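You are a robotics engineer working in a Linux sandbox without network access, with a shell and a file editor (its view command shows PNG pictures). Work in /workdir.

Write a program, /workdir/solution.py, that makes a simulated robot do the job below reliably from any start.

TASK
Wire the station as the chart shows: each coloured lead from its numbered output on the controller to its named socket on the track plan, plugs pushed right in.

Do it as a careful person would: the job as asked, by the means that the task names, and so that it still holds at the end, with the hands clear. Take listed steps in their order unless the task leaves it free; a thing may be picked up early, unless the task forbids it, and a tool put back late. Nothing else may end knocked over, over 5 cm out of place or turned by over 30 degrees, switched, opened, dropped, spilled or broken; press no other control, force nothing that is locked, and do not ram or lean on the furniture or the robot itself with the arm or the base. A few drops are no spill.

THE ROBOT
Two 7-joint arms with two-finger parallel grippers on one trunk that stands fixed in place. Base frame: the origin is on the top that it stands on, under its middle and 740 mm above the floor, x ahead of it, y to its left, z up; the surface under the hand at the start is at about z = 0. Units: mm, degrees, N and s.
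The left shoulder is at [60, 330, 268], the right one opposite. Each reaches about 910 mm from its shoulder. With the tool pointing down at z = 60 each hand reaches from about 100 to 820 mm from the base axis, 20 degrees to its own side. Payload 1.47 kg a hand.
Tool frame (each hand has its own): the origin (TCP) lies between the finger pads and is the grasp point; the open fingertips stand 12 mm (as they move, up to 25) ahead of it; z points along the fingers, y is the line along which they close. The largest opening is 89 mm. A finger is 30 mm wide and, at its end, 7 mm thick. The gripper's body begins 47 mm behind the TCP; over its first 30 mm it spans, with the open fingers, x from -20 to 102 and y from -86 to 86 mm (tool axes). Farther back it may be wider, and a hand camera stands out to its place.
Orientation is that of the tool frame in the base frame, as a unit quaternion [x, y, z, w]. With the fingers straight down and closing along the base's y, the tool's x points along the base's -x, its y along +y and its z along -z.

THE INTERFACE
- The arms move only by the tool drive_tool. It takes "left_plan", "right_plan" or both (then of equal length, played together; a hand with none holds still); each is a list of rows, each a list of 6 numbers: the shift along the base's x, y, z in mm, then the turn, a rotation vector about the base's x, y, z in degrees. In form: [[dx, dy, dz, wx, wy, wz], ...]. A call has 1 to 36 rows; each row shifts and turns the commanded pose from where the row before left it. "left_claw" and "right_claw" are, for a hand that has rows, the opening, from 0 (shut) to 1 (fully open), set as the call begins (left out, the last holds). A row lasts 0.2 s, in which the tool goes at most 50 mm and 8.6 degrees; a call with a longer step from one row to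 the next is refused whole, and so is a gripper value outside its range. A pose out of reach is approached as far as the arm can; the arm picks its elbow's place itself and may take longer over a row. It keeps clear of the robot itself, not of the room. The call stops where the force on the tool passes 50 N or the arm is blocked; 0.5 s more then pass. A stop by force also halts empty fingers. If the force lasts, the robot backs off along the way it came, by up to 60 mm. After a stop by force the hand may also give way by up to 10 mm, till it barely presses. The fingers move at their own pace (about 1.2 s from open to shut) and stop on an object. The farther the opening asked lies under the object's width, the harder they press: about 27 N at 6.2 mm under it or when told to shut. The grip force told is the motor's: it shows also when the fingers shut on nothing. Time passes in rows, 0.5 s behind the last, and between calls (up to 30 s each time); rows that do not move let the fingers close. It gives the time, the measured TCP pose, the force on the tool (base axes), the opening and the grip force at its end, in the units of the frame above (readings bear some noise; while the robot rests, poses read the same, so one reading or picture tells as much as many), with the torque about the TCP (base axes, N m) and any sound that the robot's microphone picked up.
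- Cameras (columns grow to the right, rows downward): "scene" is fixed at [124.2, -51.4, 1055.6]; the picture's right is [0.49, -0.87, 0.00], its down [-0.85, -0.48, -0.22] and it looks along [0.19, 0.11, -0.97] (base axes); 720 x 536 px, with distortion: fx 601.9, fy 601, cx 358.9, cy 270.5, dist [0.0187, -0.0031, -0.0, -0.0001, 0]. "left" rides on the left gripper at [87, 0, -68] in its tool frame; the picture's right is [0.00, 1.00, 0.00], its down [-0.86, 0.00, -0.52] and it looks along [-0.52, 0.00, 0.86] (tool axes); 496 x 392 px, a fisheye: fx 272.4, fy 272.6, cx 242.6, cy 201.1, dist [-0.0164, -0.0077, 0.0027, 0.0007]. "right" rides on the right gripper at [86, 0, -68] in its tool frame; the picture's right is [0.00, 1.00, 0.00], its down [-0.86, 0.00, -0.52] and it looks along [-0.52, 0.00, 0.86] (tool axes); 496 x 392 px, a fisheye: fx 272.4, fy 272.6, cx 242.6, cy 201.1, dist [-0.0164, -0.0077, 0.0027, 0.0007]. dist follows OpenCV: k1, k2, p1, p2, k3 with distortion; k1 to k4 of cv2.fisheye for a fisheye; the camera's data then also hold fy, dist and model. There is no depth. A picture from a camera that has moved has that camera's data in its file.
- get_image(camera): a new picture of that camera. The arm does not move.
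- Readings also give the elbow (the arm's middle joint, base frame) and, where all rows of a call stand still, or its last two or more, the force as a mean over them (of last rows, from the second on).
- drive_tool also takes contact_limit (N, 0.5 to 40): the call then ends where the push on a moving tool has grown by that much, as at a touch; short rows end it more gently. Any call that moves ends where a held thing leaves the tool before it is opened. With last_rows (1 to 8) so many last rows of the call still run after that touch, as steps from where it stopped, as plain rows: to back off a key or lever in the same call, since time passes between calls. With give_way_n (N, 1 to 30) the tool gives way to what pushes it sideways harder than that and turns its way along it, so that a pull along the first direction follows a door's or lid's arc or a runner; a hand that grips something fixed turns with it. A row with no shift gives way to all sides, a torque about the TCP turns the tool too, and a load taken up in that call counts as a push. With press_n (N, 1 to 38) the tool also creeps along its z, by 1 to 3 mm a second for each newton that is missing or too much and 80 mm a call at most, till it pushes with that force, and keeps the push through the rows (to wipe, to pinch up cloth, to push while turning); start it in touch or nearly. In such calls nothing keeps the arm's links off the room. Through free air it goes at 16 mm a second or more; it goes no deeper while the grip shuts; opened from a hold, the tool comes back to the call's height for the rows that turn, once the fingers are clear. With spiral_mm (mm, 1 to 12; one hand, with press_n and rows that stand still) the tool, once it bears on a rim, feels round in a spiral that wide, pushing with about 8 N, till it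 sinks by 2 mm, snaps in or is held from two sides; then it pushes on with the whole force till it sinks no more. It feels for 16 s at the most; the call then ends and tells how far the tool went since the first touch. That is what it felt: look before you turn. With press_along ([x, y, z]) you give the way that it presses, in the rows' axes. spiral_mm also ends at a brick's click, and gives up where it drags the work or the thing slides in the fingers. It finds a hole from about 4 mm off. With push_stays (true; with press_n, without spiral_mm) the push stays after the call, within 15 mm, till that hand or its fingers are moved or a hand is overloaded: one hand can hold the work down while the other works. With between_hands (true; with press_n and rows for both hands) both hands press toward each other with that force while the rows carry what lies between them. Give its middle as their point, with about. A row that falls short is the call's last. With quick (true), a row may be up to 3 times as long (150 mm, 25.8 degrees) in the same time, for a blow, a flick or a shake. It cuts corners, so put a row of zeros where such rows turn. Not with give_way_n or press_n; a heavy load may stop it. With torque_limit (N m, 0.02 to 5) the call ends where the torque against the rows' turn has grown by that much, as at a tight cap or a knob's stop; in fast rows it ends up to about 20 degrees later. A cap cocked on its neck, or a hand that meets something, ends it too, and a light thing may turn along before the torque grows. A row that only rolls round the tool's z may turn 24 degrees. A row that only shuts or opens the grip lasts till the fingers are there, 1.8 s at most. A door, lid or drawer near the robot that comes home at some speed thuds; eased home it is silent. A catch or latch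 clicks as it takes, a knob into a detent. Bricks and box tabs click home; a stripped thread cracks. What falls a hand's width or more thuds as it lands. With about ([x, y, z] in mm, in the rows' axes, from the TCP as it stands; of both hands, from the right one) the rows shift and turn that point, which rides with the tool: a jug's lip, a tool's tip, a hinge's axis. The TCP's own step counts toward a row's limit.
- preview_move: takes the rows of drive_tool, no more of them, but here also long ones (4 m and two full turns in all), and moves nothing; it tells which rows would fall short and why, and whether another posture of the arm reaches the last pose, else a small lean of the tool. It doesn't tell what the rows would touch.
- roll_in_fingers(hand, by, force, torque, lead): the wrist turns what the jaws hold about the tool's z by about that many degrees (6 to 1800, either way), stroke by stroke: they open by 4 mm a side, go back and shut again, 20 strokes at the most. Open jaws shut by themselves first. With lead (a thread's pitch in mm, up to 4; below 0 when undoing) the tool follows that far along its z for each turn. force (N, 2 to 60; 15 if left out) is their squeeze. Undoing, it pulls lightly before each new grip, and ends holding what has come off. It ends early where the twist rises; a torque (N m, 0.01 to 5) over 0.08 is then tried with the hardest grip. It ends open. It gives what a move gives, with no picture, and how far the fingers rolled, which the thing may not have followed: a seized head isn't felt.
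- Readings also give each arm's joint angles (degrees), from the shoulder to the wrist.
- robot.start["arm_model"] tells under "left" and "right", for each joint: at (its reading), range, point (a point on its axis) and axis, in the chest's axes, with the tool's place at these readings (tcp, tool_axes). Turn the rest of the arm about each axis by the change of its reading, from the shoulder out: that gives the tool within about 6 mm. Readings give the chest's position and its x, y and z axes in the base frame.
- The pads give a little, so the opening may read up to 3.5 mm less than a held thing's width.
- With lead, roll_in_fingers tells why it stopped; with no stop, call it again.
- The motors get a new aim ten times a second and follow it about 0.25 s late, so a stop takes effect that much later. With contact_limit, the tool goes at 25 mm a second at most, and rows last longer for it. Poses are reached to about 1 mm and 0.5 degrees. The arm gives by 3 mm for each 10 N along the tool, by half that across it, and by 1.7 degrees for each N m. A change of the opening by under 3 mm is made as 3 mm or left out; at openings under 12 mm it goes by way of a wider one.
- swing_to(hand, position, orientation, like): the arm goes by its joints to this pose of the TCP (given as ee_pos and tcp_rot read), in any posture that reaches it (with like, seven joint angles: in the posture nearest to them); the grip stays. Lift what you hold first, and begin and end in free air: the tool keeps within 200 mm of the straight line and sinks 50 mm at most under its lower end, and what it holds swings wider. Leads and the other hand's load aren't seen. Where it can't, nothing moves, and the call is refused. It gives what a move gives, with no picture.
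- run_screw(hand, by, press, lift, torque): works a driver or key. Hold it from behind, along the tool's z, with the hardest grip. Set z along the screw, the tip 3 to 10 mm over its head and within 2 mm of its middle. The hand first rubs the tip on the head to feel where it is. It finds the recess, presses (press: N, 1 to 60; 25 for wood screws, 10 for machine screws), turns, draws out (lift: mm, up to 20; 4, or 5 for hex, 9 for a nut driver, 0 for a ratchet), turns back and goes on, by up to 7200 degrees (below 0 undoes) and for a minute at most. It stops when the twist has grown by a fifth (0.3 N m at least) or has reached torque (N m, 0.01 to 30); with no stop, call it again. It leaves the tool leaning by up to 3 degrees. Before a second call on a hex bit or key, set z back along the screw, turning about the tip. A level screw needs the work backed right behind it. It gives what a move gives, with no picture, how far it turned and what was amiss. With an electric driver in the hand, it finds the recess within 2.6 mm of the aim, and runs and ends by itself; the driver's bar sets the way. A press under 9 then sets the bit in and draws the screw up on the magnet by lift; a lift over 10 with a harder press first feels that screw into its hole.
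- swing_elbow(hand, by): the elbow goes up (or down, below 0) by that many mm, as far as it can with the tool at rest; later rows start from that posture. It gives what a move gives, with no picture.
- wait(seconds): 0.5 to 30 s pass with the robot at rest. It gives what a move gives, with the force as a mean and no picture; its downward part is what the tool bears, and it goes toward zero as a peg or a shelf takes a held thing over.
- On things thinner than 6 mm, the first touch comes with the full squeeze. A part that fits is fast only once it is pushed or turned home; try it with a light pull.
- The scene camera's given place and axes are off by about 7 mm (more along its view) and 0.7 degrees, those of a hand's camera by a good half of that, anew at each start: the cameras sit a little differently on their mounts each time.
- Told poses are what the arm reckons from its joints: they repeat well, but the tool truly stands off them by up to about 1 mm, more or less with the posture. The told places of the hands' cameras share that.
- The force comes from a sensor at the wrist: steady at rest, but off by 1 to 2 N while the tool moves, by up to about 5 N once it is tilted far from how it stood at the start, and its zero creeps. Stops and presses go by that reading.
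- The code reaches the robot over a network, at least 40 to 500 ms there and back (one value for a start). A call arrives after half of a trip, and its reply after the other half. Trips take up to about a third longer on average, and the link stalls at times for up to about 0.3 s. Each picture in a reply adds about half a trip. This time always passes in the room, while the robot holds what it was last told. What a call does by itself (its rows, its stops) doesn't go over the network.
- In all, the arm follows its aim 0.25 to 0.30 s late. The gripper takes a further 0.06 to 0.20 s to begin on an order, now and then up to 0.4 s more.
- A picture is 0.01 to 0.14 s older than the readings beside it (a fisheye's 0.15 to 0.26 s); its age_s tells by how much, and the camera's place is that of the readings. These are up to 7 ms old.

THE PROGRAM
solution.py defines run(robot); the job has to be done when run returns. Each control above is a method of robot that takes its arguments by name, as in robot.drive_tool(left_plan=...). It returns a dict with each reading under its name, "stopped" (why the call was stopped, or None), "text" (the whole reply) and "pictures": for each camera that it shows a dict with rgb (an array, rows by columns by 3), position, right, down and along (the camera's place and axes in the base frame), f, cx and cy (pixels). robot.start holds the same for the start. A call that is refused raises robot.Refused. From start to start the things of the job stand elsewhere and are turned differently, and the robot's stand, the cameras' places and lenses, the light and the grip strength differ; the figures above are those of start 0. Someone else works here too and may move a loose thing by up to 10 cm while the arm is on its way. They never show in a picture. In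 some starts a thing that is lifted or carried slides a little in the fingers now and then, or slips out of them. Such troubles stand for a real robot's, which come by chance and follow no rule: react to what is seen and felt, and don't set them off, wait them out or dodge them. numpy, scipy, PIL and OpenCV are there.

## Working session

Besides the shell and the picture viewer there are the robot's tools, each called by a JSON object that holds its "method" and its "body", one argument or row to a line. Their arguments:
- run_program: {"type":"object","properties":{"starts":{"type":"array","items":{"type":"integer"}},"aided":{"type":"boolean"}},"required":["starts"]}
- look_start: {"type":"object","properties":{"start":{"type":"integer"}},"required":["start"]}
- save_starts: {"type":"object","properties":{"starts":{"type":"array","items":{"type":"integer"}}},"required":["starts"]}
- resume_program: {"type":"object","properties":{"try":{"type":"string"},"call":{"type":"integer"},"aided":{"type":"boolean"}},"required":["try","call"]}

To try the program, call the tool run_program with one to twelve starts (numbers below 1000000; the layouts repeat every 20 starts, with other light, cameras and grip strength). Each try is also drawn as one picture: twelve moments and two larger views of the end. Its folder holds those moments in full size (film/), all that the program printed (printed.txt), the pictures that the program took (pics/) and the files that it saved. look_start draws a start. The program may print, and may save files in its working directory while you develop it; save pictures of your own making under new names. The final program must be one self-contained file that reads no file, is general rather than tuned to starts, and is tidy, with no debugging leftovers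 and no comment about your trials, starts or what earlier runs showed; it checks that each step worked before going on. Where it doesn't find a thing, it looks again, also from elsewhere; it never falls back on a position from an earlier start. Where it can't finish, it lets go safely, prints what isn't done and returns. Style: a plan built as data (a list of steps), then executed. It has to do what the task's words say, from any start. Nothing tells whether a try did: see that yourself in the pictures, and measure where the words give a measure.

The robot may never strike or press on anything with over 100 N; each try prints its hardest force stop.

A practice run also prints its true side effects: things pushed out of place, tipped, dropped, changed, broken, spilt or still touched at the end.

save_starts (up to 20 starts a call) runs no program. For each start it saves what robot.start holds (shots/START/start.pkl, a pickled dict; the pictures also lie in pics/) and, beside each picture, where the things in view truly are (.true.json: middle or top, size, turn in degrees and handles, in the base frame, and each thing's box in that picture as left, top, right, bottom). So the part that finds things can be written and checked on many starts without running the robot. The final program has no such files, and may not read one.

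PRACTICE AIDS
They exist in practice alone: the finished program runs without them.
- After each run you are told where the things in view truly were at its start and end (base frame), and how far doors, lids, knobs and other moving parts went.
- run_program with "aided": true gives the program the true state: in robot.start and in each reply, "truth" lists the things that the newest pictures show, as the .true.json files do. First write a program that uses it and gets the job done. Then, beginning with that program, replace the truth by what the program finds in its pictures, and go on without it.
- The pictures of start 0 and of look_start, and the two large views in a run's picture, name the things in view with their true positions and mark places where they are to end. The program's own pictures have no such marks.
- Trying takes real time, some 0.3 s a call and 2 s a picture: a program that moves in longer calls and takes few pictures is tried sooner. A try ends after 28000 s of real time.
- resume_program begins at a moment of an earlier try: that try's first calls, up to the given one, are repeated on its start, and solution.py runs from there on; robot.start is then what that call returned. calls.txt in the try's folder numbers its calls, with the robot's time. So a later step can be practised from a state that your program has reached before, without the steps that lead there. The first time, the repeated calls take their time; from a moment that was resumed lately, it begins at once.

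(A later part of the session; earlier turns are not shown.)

```bash
cd /workdir/dev && cat build.sh && wc -l src/* && ls
```

```text
#!/bin/bash
cd /workdir/dev; cat src/*.py $@ dbg.py > ../solution.py; python3 -m py_compile ../solution.py && wc -l ../solution.py
  269 src/10_base.py
  190 src/20_plugs.py
   69 src/22_chart.py
  150 src/25_room.py
  140 src/30_arm.py
   97 src/35_route.py
  353 src/50_job.py
 1268 total
ba0.pkl
ba0.py
build.sh
cam.py
charts.pkl
dbg.py
dry.py
e1.py
e2.py
e3.py
ed.py
g1.py
g2.py
g3.py
g4.py
g5.py
kin.py
lib0.py
load.py
mk5.py
mont.py
sm.py
src
src_v1
state.py
survey5.pkl
t1.py
t10.py
t11.py
t12.py
t13.py
t14.py
t15.py
t16.py
t17.py
t18.py
t19.py
t2.py
t20.py
t3.py
t4.py
t4x.py
t5.py
t6.py
t7.py
t8.py
t9.py
tr.sh
tr2.sh
```

```bash
cd /workdir/dev && cat src/10_base.py src/25_room.py src/30_arm.py
```

```text
import copy
import itertools
from collections import Counter
from contextlib import contextmanager, suppress
from dataclasses import dataclass, replace
from functools import partial

import cv2
import numpy as np
from scipy.optimize import least_squares, linear_sum_assignment
from scipy.spatial.transform import Rotation

SIDE = {"left": 1, "right": -1}
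UP = np.array([0.0, 0.0, 1.0])

# The equipment, in mm. Station axes: origin at output 4, x toward the track plan, y to the left.
BOARD_TOP, PLAN_TOP, CONTROLLER_TOP = 12.0, 38.0, 48.0
OUTPUTS = {f"output {n}": (0, 42 * (4 - n), CONTROLLER_TOP) for n in range(1, 8)}
PLAN_SOCKETS = {name: (x, y, PLAN_TOP) for name, (x, y) in {
    "LAMPS": (177, 105), "WEST": (113, 85), "LOOP": (153, 5), "MAIN": (113, 0),
    "YARD": (181, -85), "EAST": (113, -85), "SIGNAL": (139, -135)}.items()}
SOCKETS = {**OUTPUTS, **PLAN_SOCKETS}
BOARD = (-50, -425, 0), (215, 425, BOARD_TOP)
CONTROLLER = (-35, -152, 0), (30, 152, CONTROLLER_TOP)
TRACK_PLAN = (75, -153, 0), (206, 153, PLAN_TOP)
HALF_BODY, HALF_WIDTH, PIN, SLEEVE = 13.0, 6.0, 10.0, 10.0

# The hand, in tool axes.
CAMERA, FINGERTIP, HALF_FINGER = np.array([87.0, 0, -68]), 25.0, 15.0
OPEN_TIPS = np.array([[15, -51.9, 10.1], [15, 51.9, 10.1]])


class Trouble(Exception):
    """A step did not work."""


# ---------------------------------------------------------------- geometry

def turn(axis, degrees):
    """The rotation matrix, or an array of them, about the x, y or z axis."""
    cross = np.cross(np.eye(3), np.eye(3)["xyz".index(axis)])
    angle = np.radians(degrees)[..., None, None]
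    return np.eye(3) + np.sin(angle) * cross + (1 - np.cos(angle)) * (cross @ cross)


def unit(vectors):
    return vectors / np.linalg.norm(vectors, axis=-1, keepdims=True)


def wrapped(degrees):
    return (degrees + 180) % 360 - 180


def ramp(values, low, high):
    return np.clip((values - low) / (high - low), 0, 1)


@dataclass
class Pose:
    """A place with axes, or an array of them."""
    at: np.ndarray
    axes: np.ndarray

    def __getitem__(self, index):
        return Pose(self.at[index], self.axes[index])

    @property
    def yaw(self):
        return np.degrees(np.arctan2(-self.axes[0, 1], self.axes[1, 1]))

    @property
    def stance(self):
        return np.r_[self.at, self.yaw, np.degrees(np.arctan2(self.axes[2, 0], -self.axes[2, 2]))]

    def to_base(self, points):
        origin = self.at if self.at.ndim == 1 else self.at[..., None, :]
        return np.asarray(points, float) @ self.axes.swapaxes(-1, -2) + origin

    def to_local(self, points):
        return (np.asarray(points, float) - self.at) @ self.axes

    def within(self, frame):
        return Pose(frame.to_local(self.at), frame.axes.T @ self.axes)

    def step_to(self, other):
        """Shift and rotation vector (degrees) that lead to the other pose."""
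        return np.r_[other.at - self.at, Rotation.from_matrix(other.axes @ self.axes.T).as_rotvec(degrees=True)]

    def stepped(self, step):
        return Pose(self.at + step[:3], Rotation.from_rotvec(step[3:], degrees=True).as_matrix() @ self.axes)


BASE = Pose(np.zeros(3), np.eye(3))


def tool_pose(stance):
    """A stance is x, y, z, yaw, lean: fingers down, camera toward the robot, then leant (camera up) and yawed."""
    stance = np.asarray(stance, float)
    return Pose(stance[..., :3], turn("z", stance[..., 3]) @ turn("y", 180 + stance[..., 4]))


def stance_with(own_point, at, yaw, lean):
    """The stance that puts a point of the tool at a place."""
    return np.r_[at - tool_pose([0, 0, 0, yaw, lean]).to_base(own_point), yaw, lean]


def raised(stance, by):
    return stance + np.multiply.outer(by, [0, 0, 1, 0, 0])


class View:
    """A picture of a hand's fisheye camera. `mount` corrects its told place and axes, `grey` its colours."""

    def __init__(self, picture, tool, opening, mount, grey=np.ones(3)):
        self.picture, self.tool, self.opening, self.grey = picture, tool, opening, grey
        self.rgb = (picture["rgb"] / grey).astype(np.float32)
        told = np.array([picture["right"], picture["down"], picture["along"]], float).T
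        self.camera = Pose(picture["position"] + told @ mount[:3],
                           told @ Rotation.from_rotvec(mount[3:], degrees=True).as_matrix())

    def remounted(self, mount):
        return View(self.picture, self.tool, self.opening, mount, self.grey)

    def within(self, frame):
        """The same view, with its poses in the axes of a frame."""
        view = copy.copy(self)
        view.camera, view.tool = self.camera.within(frame), self.tool.within(frame)
        return view

    def project(self, points):
        p, k = self.picture, self.picture["dist"]
        q = self.camera.to_local(points)
        off_axis = np.hypot(q[..., 0], q[..., 1]) + 1e-9
        angle = np.arctan2(off_axis, q[..., 2])
        scale = angle * np.polyval([k[3], k[2], k[1], k[0], 1], angle ** 2) / off_axis
        return np.stack([p["f"] * q[..., 0] * scale + p["cx"], p["fy"] * q[..., 1] * scale + p["cy"]], -1)

    def sample(self, image, points, outside=0):
        """An image of this view, read where a grid of points shows."""
        pixels = self.project(points).astype(np.float32)
        return cv2.remap(image, pixels[..., 0], pixels[..., 1], cv2.INTER_LINEAR, borderValue=outside)

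    def clear(self, things=()):
        """1 where the picture shows the room; 0 on the fingers, in the dark corners and on things (their corners)."""
        height, width = self.rgb.shape[:2]
        mask = np.zeros((height, width), np.uint8)
        cv2.circle(mask, (width // 2, height // 2), int(0.55 * width), 1, -1)
        mask[-14:] = 0
        gap, tip = self.opening / 2, FINGERTIP - 13 * (self.opening / 89) ** 3
        parts = (((gap - 1, gap + 9, tip + 2), (gap - 1, gap + 15, -20)), ((gap - 1, gap + 22, -12), (gap + 4, gap + 55, -50)))
        fingers = [self.tool.to_base([(x, side * y, z) for inner, outer, z in part for y in (inner, outer) for x in (-16, 17)])
                   for side in (-1, 1) for part in parts]
        for corners in (*fingers, *things):
            cv2.fillConvexPoly(mask, cv2.convexHull(self.project(corners).astype(np.int32)), 0)
        return mask.astype(np.float32)


def box_corners(centre, half_width, half_height):
    return centre + np.array(list(itertools.product((-1, 1), repeat=3))) * [half_width, half_width, half_height]


def level_grid(centre, half_x, half_y, pitch):
    """A level grid of points round a centre, x along its rows and y along its columns."""
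    xs, ys = (np.arange(-round(half / pitch), round(half / pitch) + 1) * pitch for half in (half_x, half_y))
    return np.stack(np.broadcast_arrays(xs[:, None], ys[None, :], 0.0), -1) + centre


def surface_height(points):
    """The height of what is under points (station axes)."""
    return np.max([high[2] * ((points[..., :2] > low[:2]) & (points[..., :2] < high[:2])).all(-1)
                   for low, high in (BOARD, CONTROLLER, TRACK_PLAN)], 0)


# ---------------------------------------------------------------- finding the station

def socket_likeness(view, grid, pitch, on_plan):
    """How much each grid point looks like a socket: a dark disc on the plan, a rimmed hole on the controller."""
    reach = 11.5 if on_plan else 6.5
    radius = np.linalg.norm(level_grid(np.zeros(3), reach, reach, pitch), axis=-1)
    rim, outside = (0.2, 1.0) if on_plan else (1.0, 0.4)
    top = view.sample(view.rgb.mean(2), grid)
    scores = []
    for hole in (0.0, 0.9):  # the metal in a socket may catch the light
        pattern = np.select([radius < 2.7, radius < 4.0, radius < 8.3], [hole, rim, 0.1 if on_plan else outside], outside)
        pattern = cv2.GaussianBlur(pattern.astype(np.float32), (0, 0), 0.6 / pitch)
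        scores.append(cv2.matchTemplate(top, pattern, cv2.TM_CCOEFF_NORMED))
    score = np.pad(np.maximum(*scores), radius.shape[0] // 2)
    return score * cv2.erode(view.sample(view.clear(), grid), np.ones(radius.shape, np.uint8))


def peaks(score, least, apart):
    """Row and column of each local maximum, the best first."""
    found = np.argwhere((score >= cv2.dilate(score, np.ones((apart, apart), np.uint8))) & (score > least))
    return found[np.argsort(-score[tuple(found.T)])]


def find_station(view):
    """The station's rough pose from the pattern of the plan's sockets, or None."""
    grid = level_grid(np.r_[view.camera.at[:2], PLAN_TOP], 320, 380, 1.0)
    discs = grid[tuple(peaks(socket_likeness(view, grid, 1.0, True), 0.6, 15)[:30].T)]
    pattern = np.array(list(PLAN_SOCKETS.values()), float)
    best, best_count = None, 4.5
    for (a, b), (p, q) in itertools.product(itertools.combinations(pattern, 2), itertools.permutations(discs, 2)):
        span = np.linalg.norm(b - a)
        if span > 150 and abs(np.linalg.norm(q - p) - span) < 0.04 * span:
            axes = turn("z", np.degrees(np.arctan2((q - p)[1], (q - p)[0]) - np.arctan2((b - a)[1], (b - a)[0])))
            station = Pose((p + q - axes @ (a + b)) / 2, axes)
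            misses = np.linalg.norm(station.to_base(pattern)[:, None] - discs, axis=2).min(1)
            count = np.clip(1 - (misses / 8) ** 2, 0, 1).sum()
            if count > best_count:
                best, best_count = station, count
    return best


def spot_socket(view, place, on_plan, within):
    """The middle of the socket that shows near a place, or None."""
    grid = level_grid(place, within + 12, within + 12, 0.25)
    score = socket_likeness(view, grid, 0.25, on_plan)
    score[np.linalg.norm(grid - place, axis=-1) > within] = 0
    best = np.unravel_index(score.argmax(), score.shape)
    return grid[best] if score[best] > 0.65 else None


def spot_fingertips(views):
    """The pixels of the outer corners of the two open fingertips, which stand dark against a changing ground."""
    shades = [np.minimum(shade, 0.75 * np.median(shade)) for shade in (view.rgb.mean(2) for view in views)]
    round_tip = level_grid(np.zeros(3), 17, 17, 0.2)[..., [2, 0, 1]]
    pattern = cv2.GaussianBlur(np.float32(np.sign(level_grid(np.zeros(3), 5, 5, 0.2)[..., :2].max(-1))), (0, 0), 2)
    view, pixels = views[0], []
    for tip in OPEN_TIPS:
        grid = view.tool.to_base(tip + round_tip * np.sign(tip))
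        score = sum(cv2.matchTemplate(view.sample(shade, grid), pattern, cv2.TM_CCOEFF_NORMED) for shade in shades)
        score = np.pad(score, len(pattern) // 2)
        pixels.append(view.project(grid[np.unravel_index(score.argmax(), score.shape)]))
    return np.array(pixels)


def calibrate(views, station):
    """Fit the camera's mount and the station's pose to the fingertips and the sockets in several views."""
    mount, tips = np.zeros(6), spot_fingertips(views)
    for within in (12, 3):
        sights = []
        for view in views:
            spotted = {name: spot_socket(view.remounted(mount), station.to_base(place), name in PLAN_SOCKETS, within)
                       for name, place in SOCKETS.items()}
            spotted = {name: view.remounted(mount).project(at) for name, at in spotted.items() if at is not None}
            if spotted:
                sights.append((view, [SOCKETS[name] for name in spotted], np.array(list(spotted.values()))))

        def moved(values):
            return station.stepped(np.r_[values[6:9], 0, 0, values[9]])

        def misses(values):
            sways = values[10:].reshape(-1, 6) * np.repeat([0.5, 0.1], 3)  # each told pose is a little off
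            pixels = [view.remounted(values[:6] + sway).project(moved(values).to_base(places)) - seen
                      for (view, places, seen), sway in zip(sights, sways)]
            pixels.append(views[0].remounted(values[:6]).project(views[0].tool.to_base(OPEN_TIPS)) - tips)
            return np.r_[np.vstack(pixels).ravel(), values[:3] / 8, values[3:6] / 2, moved(values).at[2], values[10:] * 0.3]

        if sum(len(places) for _, places, _ in sights) < 20:
            raise Trouble("too few sockets show")
        fit = least_squares(misses, np.r_[mount, np.zeros(4 + 6 * len(sights))], loss="soft_l1", f_scale=within / 6)
        mount, station = fit.x[:6], moved(fit.x)
    tip_misses = views[0].remounted(mount).project(views[0].tool.to_base(OPEN_TIPS)) - tips
    if np.percentile(np.abs(fit.fun), 80) > 0.8 or np.abs(tip_misses).max() > 1.5 or abs(station.at[2]) > 1.5:
        raise Trouble("the sockets do not match the station's drawing")
    return mount, station


# ---------------------------------------------------------------- kinematics and clearance

class Chain:
    """An arm's kinematics, for arrays of postures."""

    def __init__(self, start, hand):
        model = start["arm_model"][hand]
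        chest = Pose(np.array(start["chest position"]), np.array(start["chest axes"]).T)
        self.zero = np.array(model["at"])
        self.low, self.high = np.array(model["range"]).T
        self.points = chest.to_base(model["point"])
        self.spins = np.array([unit(chest.axes @ axis) for axis in model["axis"]])
        self.crosses = np.array([np.cross(np.eye(3), axis) for axis in self.spins])
        self.tool = Pose(chest.to_base(model["tcp"]), chest.axes @ np.array(model["tool_axes"]).T)

    def forward(self, joints):
        """The tool's pose, and a point and the direction of each joint's axis."""
        angles = np.radians(joints - self.zero)[..., None, None]
        turns = np.eye(3) + np.sin(angles) * self.crosses + (1 - np.cos(angles)) * (self.crosses @ self.crosses)
        axes, shift, points, spins = np.zeros(joints.shape[:-1] + (3, 3)) + np.eye(3), 0, [], []
        for index, (point, spin) in enumerate(zip(self.points, self.spins)):
            points.append(axes @ point + shift)
            spins.append(axes @ spin)
            axes = axes @ turns[..., index, :, :]
            shift = points[-1] - axes @ point
        return Pose(axes @ self.tool.at + shift, axes @ self.tool.axes), np.stack(points, -2), np.stack(spins, -2)

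    def rates(self, joints):
        """The tool's pose, and for each joint how fast it shifts (in 300 mm) and turns the tool."""
        tool, points, spins = self.forward(joints)
        return tool, np.concatenate([np.cross(spins, tool.at[..., None, :] - points) / 300, spins], -1)

    def solve(self, joints, goal, rounds):
        """The joints that reach a pose by the least motion, as the arm itself picks them, and whether they do."""
        for _ in range(rounds):
            tool, rates = self.rates(joints)
            twist = np.cross(tool.axes, goal.axes, axis=-2).sum(-1) / 2
            error = np.concatenate([(goal.at - tool.at) / 300, twist], -1)
            change = rates @ np.linalg.solve(rates.swapaxes(-1, -2) @ rates + 1e-3 * np.eye(6), error[..., None])
            joints = np.clip(joints + np.clip(np.degrees(change[..., 0]), -25, 25), self.low, self.high)
        return joints, (np.linalg.norm(error, axis=-1) < 0.02) & ((tool.axes * goal.axes).sum((-1, -2)) > 2)

    def follow(self, joints, stances):
        """The postures along a path of stances (its steps on the first axis), and whether all are reached."""
        postures, reached = [], True
        for stance in stances:
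            joints, fine = self.solve(joints, tool_pose(stance), 3)
            postures.append(joints)
            reached = reached & fine
        return np.array(postures), reached

    def swayed(self, joints):
        """Postures with the elbow a little to one side, then to the other, as the arm may come to stand."""
        sway = 11 * np.linalg.svd(self.rates(joints)[1])[0][..., -1]
        return np.vstack([joints + sway, joints - sway])

    def strain(self, joints):
        """0 in an easy posture, 1 at a joint's limit or where the arm can hardly move some way."""
        rates = self.rates(joints)[1]
        agility = np.sqrt(np.abs(np.linalg.det(rates.swapaxes(-1, -2) @ rates)))
        slack = np.minimum(joints - self.low, self.high - joints).min(-1)
        return np.maximum(ramp(slack, 22, 3), ramp(agility, 0.6, 0.1))

    def links(self, joints):
        """The tool's pose, and the middles of the balls (of LINK_RADII) that cover the arm's links."""
        tool, points, spins = self.forward(joints)
        shoulder, upper, elbow, wrist, flange = (points[..., index, :] for index in (1, 2, 3, 4, 6))
        bend = wrist + ((elbow - wrist) * spins[..., 4, :]).sum(-1, keepdims=True) * spins[..., 4, :]
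        balls = [shoulder + (upper - shoulder) * share for share in (0.3, 0.65)] + [elbow]
        balls += [bend + (wrist - bend) * share for share in (0.1, 0.33, 0.56, 0.78, 1)]
        balls += [flange - tool.axes[..., 2] * back for back in (97, 50, 5)]
        return tool, np.stack(balls, -2)


LINK_RADII = np.array([60, 60, 75, 55, 50, 50, 55, 60, 46, 44, 42])


def hand_balls(opening):
    """Rows of x, y, z (tool axes), radius and wanted room, for balls that cover the hand."""
    gap, balls = opening / 2, []
    for side in (-1, 1):
        balls += [(x, side * (gap + 3.5), FINGERTIP - 3.5, 3, 2) for x in (-11.5, 0, 11.5)]
        balls += [(x, side * (gap + 11), z, 3, 3) for x in (-12.5, 12.5) for z in (9, -4, -17)]
        balls += [(0, side * (gap + 7), z, 7, 3) for z in (4, -12)]
        balls += [(0, side * (gap + y), z, 13, 6) for y, z in ((18, -32), (38, -52), (38, -70))]
        balls += [(0, side * y, z, radius, 8) for y, z, radius in ((12, -67, 22), (27, -90, 28), (16, -122, 37))]
        balls += [(x, side * 9, z, 9, 10) for x, z in ((95, -68), (107, -83), (79, -74))]
    return np.array(balls + [(88, 0, -92, 14, 10), (62, 0, -106, 12, 10)], float)


def block(frame, low, high, rounding=0.0):
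    """An obstacle as one row: middle, axes, half sizes and rounding."""
    low, high = np.array(low, float), np.array(high, float)
    return np.r_[frame.to_base((low + high) / 2), frame.axes.ravel(), (high - low) / 2, rounding]


def furniture(station):
    """What stands round the arms: table, equipment, chart, walls, the clutter at both ends, and the camera's mast."""
    boom = Pose(np.array([0.0, 0, 110]), turn("y", -15))
    return [block(station, low, high) for low, high in (
        ((-900, -900, -99), (900, 900, 0)), BOARD, CONTROLLER, TRACK_PLAN, ((248, -295, 0), (420, 295, 90)),
        ((420, -900, 0), (500, 900, 900)), ((225, -900, 635), (420, 900, 900)), ((-900, -900, 0), (900, -715, 900)),
        ((-200, -780, 0), (300, -470, 120)), ((-200, 445, 0), (300, 900, 35)))] + [
        block(chart_frame(station), (0, -255, 0), (30, 255, 300)), block(boom, (-35, -35, 0), (35, 35, 650)),
        block(BASE, (-50, -50, 0), (50, 50, 70)), block(BASE, (0, -35, 0), (88, 35, 125))]


def plug_block(plug):
    sleeve = SLEEVE * (plug.pitch > 70)
    return block(plug.frame, (-HALF_BODY - sleeve, -HALF_WIDTH, -HALF_WIDTH), (HALF_BODY, HALF_WIDTH, HALF_WIDTH))


def stub_block(plug):
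    """The stiff beginning of a plug's cord."""
    return block(plug.frame, (-HALF_BODY - SLEEVE - 20, 0, 0), (0, 0, 0), 3)


def distances(points, blocks):
    """How far each point lies from the nearest block."""
    points, nearest = points.astype(np.float32), np.inf
    for row in np.array(blocks, np.float32):
        outside = np.maximum(np.abs((points - row[:3]) @ row[3:12].reshape(3, 3)) - row[12:15], 0)
        nearest = np.minimum(nearest, np.sqrt(np.einsum("...i,...i", outside, outside)) - row[15])
    return nearest


def hand_crowding(tool, opening, blocks):
    """0 where the hand has room to spare, 1 or more where it touches a block."""
    balls = hand_balls(opening)
    room = distances(tool.to_base(balls[:, :3]), blocks) - balls[:, 3]
    return np.maximum(1 - room / balls[:, 4], 0).max(-1)


def arm_crowding(chain, joints, blocks):
    """The same for the links, also among themselves."""
    tool, links = chain.links(joints)
    room = (distances(links, blocks) - LINK_RADII).min(-1)
    ends = np.concatenate([links[..., 6:, :], tool.to_base([(0, 0, -85), (0, 0, -15), (90, 0, -78)])], -2)
    column = chain.points[0] - np.outer([0, 80, 160, 230], UP)
    trunk = np.concatenate([links[..., :2, :], np.broadcast_to(column, joints.shape[:-1] + (4, 3))], -2)
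    apart = np.linalg.norm(ends[..., None, :] - trunk[..., None, :, :], axis=-1).min(-1)
    own_room = (apart - 65 - np.r_[LINK_RADII[6:], 55, 35, 28]).min(-1)
    return np.maximum(1 - np.minimum(room, own_room) / 30, 0)


def penalty(*levels):
    """A cost that grows with each level and bars any that reaches 1."""
    return sum(np.where(level < 1, level ** 2, np.inf) for level in levels)


# ---------------------------------------------------------------- the arms

PARKED = np.array([-20.0, -35, 0, 130, 0, 90, -140])
SEEDS = np.random.default_rng(0).uniform([-50, -60, -70, 70, -120, 20, -170], [110, 30, 70, 160, 120, 130, 170], (90, 7))


def rows_between(start, goal, speed):
    """Equal rows from one pose to another; speed 1 is nearly the most that a row allows."""
    step = start.step_to(goal)
    count = int(np.ceil(max(np.linalg.norm(step[:3]) / 46, np.linalg.norm(step[3:]) / 8.2, 1e-6) / speed))
    return [step / count] * count


class Arm:
    """One arm with its hand and camera. `aim` is the commanded pose, `pose` the measured one."""

    def __init__(self, robot, hand):
        self.robot, self.hand, self.side = robot, hand, SIDE[hand]
        self.chain = Chain(robot.start, hand)
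        self.mount, self.grey = np.zeros(6), np.full(3, 100.0)
        self.station = Pose(np.array([180.0, 30, 0]), np.eye(3))  # the nearest it can stand, until it has been seen
        self.snapped = False
        self.read(robot.start)
        self.aim = self.pose

    def read(self, reply):
        self.pose = Pose(np.array(reply[f"{self.hand}_ee_pos"], float),
                         Rotation.from_quat(reply[f"{self.hand}_tcp_rot"]).as_matrix())
        self.joints = np.array(reply[f"{self.hand}_joint angles"], float)
        self.force = np.array(reply[f"{self.hand}_contact_force"], float)
        self.opening = reply[f"{self.hand}_opening"]
        self.stopped = reply["stopped"]
        self.snapped |= "snap" in reply["text"].partition("heard:")[2].split("\n")[0]

    def call(self, control, **arguments):
        try:
            self.read(control(**arguments))
        except self.robot.Refused as refusal:
            raise Trouble(f"the {self.hand} arm refuses a move: {refusal}") from None

    @property
    def holds_plug(self):
        return 10 < self.opening < 13.5

    def drive(self, rows, opening=None, **options):
        """Play rows; returns why they were not played to the end, or None."""
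        if opening is not None:
            options[f"{self.hand}_claw"] = min(opening / 89, 1.0)
        for first in range(0, len(rows), 36):
            part = rows[first:first + 36]
            self.call(self.robot.drive_tool, **{f"{self.hand}_plan": np.array(part).tolist()}, **options)
            for row in part:
                self.aim = self.aim.stepped(row)
            lack = self.pose.step_to(self.aim)
            if self.stopped or np.linalg.norm(lack[:3]) > 8 or np.linalg.norm(lack[3:]) > 4:
                self.aim = self.pose
                return self.stopped or "the arm fell short"
        return None

    def shift(self, by, speed, **options):
        return self.drive(rows_between(self.aim, Pose(self.aim.at + by, self.aim.axes), speed), **options)

    def move(self, *stances, speed=1.0, **options):
        goals = [tool_pose(stance) for stance in stances]
        legs = zip([self.aim] + goals, goals)
        return self.drive([row for start, goal in legs for row in rows_between(start, goal, speed)], **options)

    def settle(self, stance):
        """Take up what the tool still lacks of a stance."""
        lack = stance[:3] - self.pose.at
        if np.linalg.norm(lack) > 0.6:
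            self.drive([np.r_[np.clip(lack, -3, 3), 0, 0, 0], np.zeros(6)])

    def grip(self, opening):
        self.drive([np.zeros(6)], opening)

    def swing(self, joints):
        goal = self.chain.forward(joints)[0]
        self.call(self.robot.swing_to, hand=self.hand, position=goal.at.tolist(), like=joints.tolist(),
                  orientation=Rotation.from_matrix(goal.axes).as_quat().tolist())
        self.aim = self.pose if self.stopped else goal

    def look(self):
        self.call(self.robot.wait, seconds=0.5)  # pictures lag behind the readings
        picture = self.robot.get_image(camera=self.hand)["pictures"][self.hand]
        return View(picture, self.pose, self.opening, self.mount, self.grey)

    def blocks(self, joints):
        """This arm in a posture, as obstacles for the other one."""
        tool, links = self.chain.links(joints)
        balls = [*zip(links, LINK_RADII), (tool.to_base([20, 0, -60]), 100)]
        foot = self.chain.points[0] * [1, 1, 0]
        return [block(BASE, at, at, radius + 25) for at, radius in balls] + [block(BASE, foot, self.chain.points[0], 95)]

    def posture_cost(self, joints, blocks):
        return penalty(arm_crowding(self.chain, joints, blocks), self.chain.strain(joints))

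    def postures(self, stance, blocks, count):
        """Different postures that reach a stance, the roomiest first, and their costs."""
        joints, reached = self.chain.solve(np.vstack([self.joints, SEEDS]), tool_pose(stance), 25)
        joints = joints[reached]
        costs = self.posture_cost(joints, blocks) + (np.abs(joints - self.joints) / 500).sum(-1) ** 2 / 3
        chosen = []
        for index in np.argsort(costs):
            if np.isfinite(costs[index]) and all(np.abs(joints[index] - joints[other]).max() > 18 for other in chosen):
                chosen.append(index)
        return joints[chosen[:count]], costs[chosen[:count]]

    def way_to(self, goal, blocks):
        """Postures between which the joints can move evenly to a goal without touching anything, or None."""
        def crowding(joints):
            hand = hand_crowding(self.chain.forward(joints)[0], self.opening, blocks)
            return np.maximum(hand, arm_crowding(self.chain, joints, blocks))

        first, last = np.maximum(crowding(np.array([self.joints, goal])) + 0.05, 0.7)
        allowed = np.maximum(np.linspace(first, min(first, 1) - first + 0.5, 24), max(min(first, 1), last))[:, None]
        middle = (self.joints + goal) / 2
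        for count, spread in ((1, 0), (60, 15), (200, 35), (400, 60)):
            vias = middle + np.random.default_rng(spread).normal(0, spread, (count, 7))
            vias = np.clip(vias, self.chain.low + 8, self.chain.high - 8)
            path = np.concatenate([np.linspace(self.joints, vias, 12), np.linspace(vias, goal, 12)])
            length = np.linalg.norm(np.diff(self.chain.links(path)[1], axis=0), axis=-1).sum(0).max(-1)
            costs = np.where((crowding(path) <= allowed).all(0), length, np.inf)
            if np.isfinite(costs.min()):
                return [vias[costs.argmin()], goal] if spread else [goal]
        return None

    def travel(self, goal, blocks):
        """Bring the empty hand to a posture."""
        way = self.way_to(goal, blocks)
        if way is None:
            raise Trouble(f"the {self.hand} arm finds no free way")
        for via in way:
            pieces = int(np.ceil((np.abs(via - self.joints) / [50, 50, 50, 50, 70, 70, 120]).max()))
            for joints in np.linspace(self.joints, via, pieces + 1)[1:]:
                self.swing(joints)
                if self.stopped:
                    raise Trouble(f"the {self.hand} arm was stopped on its way")
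```

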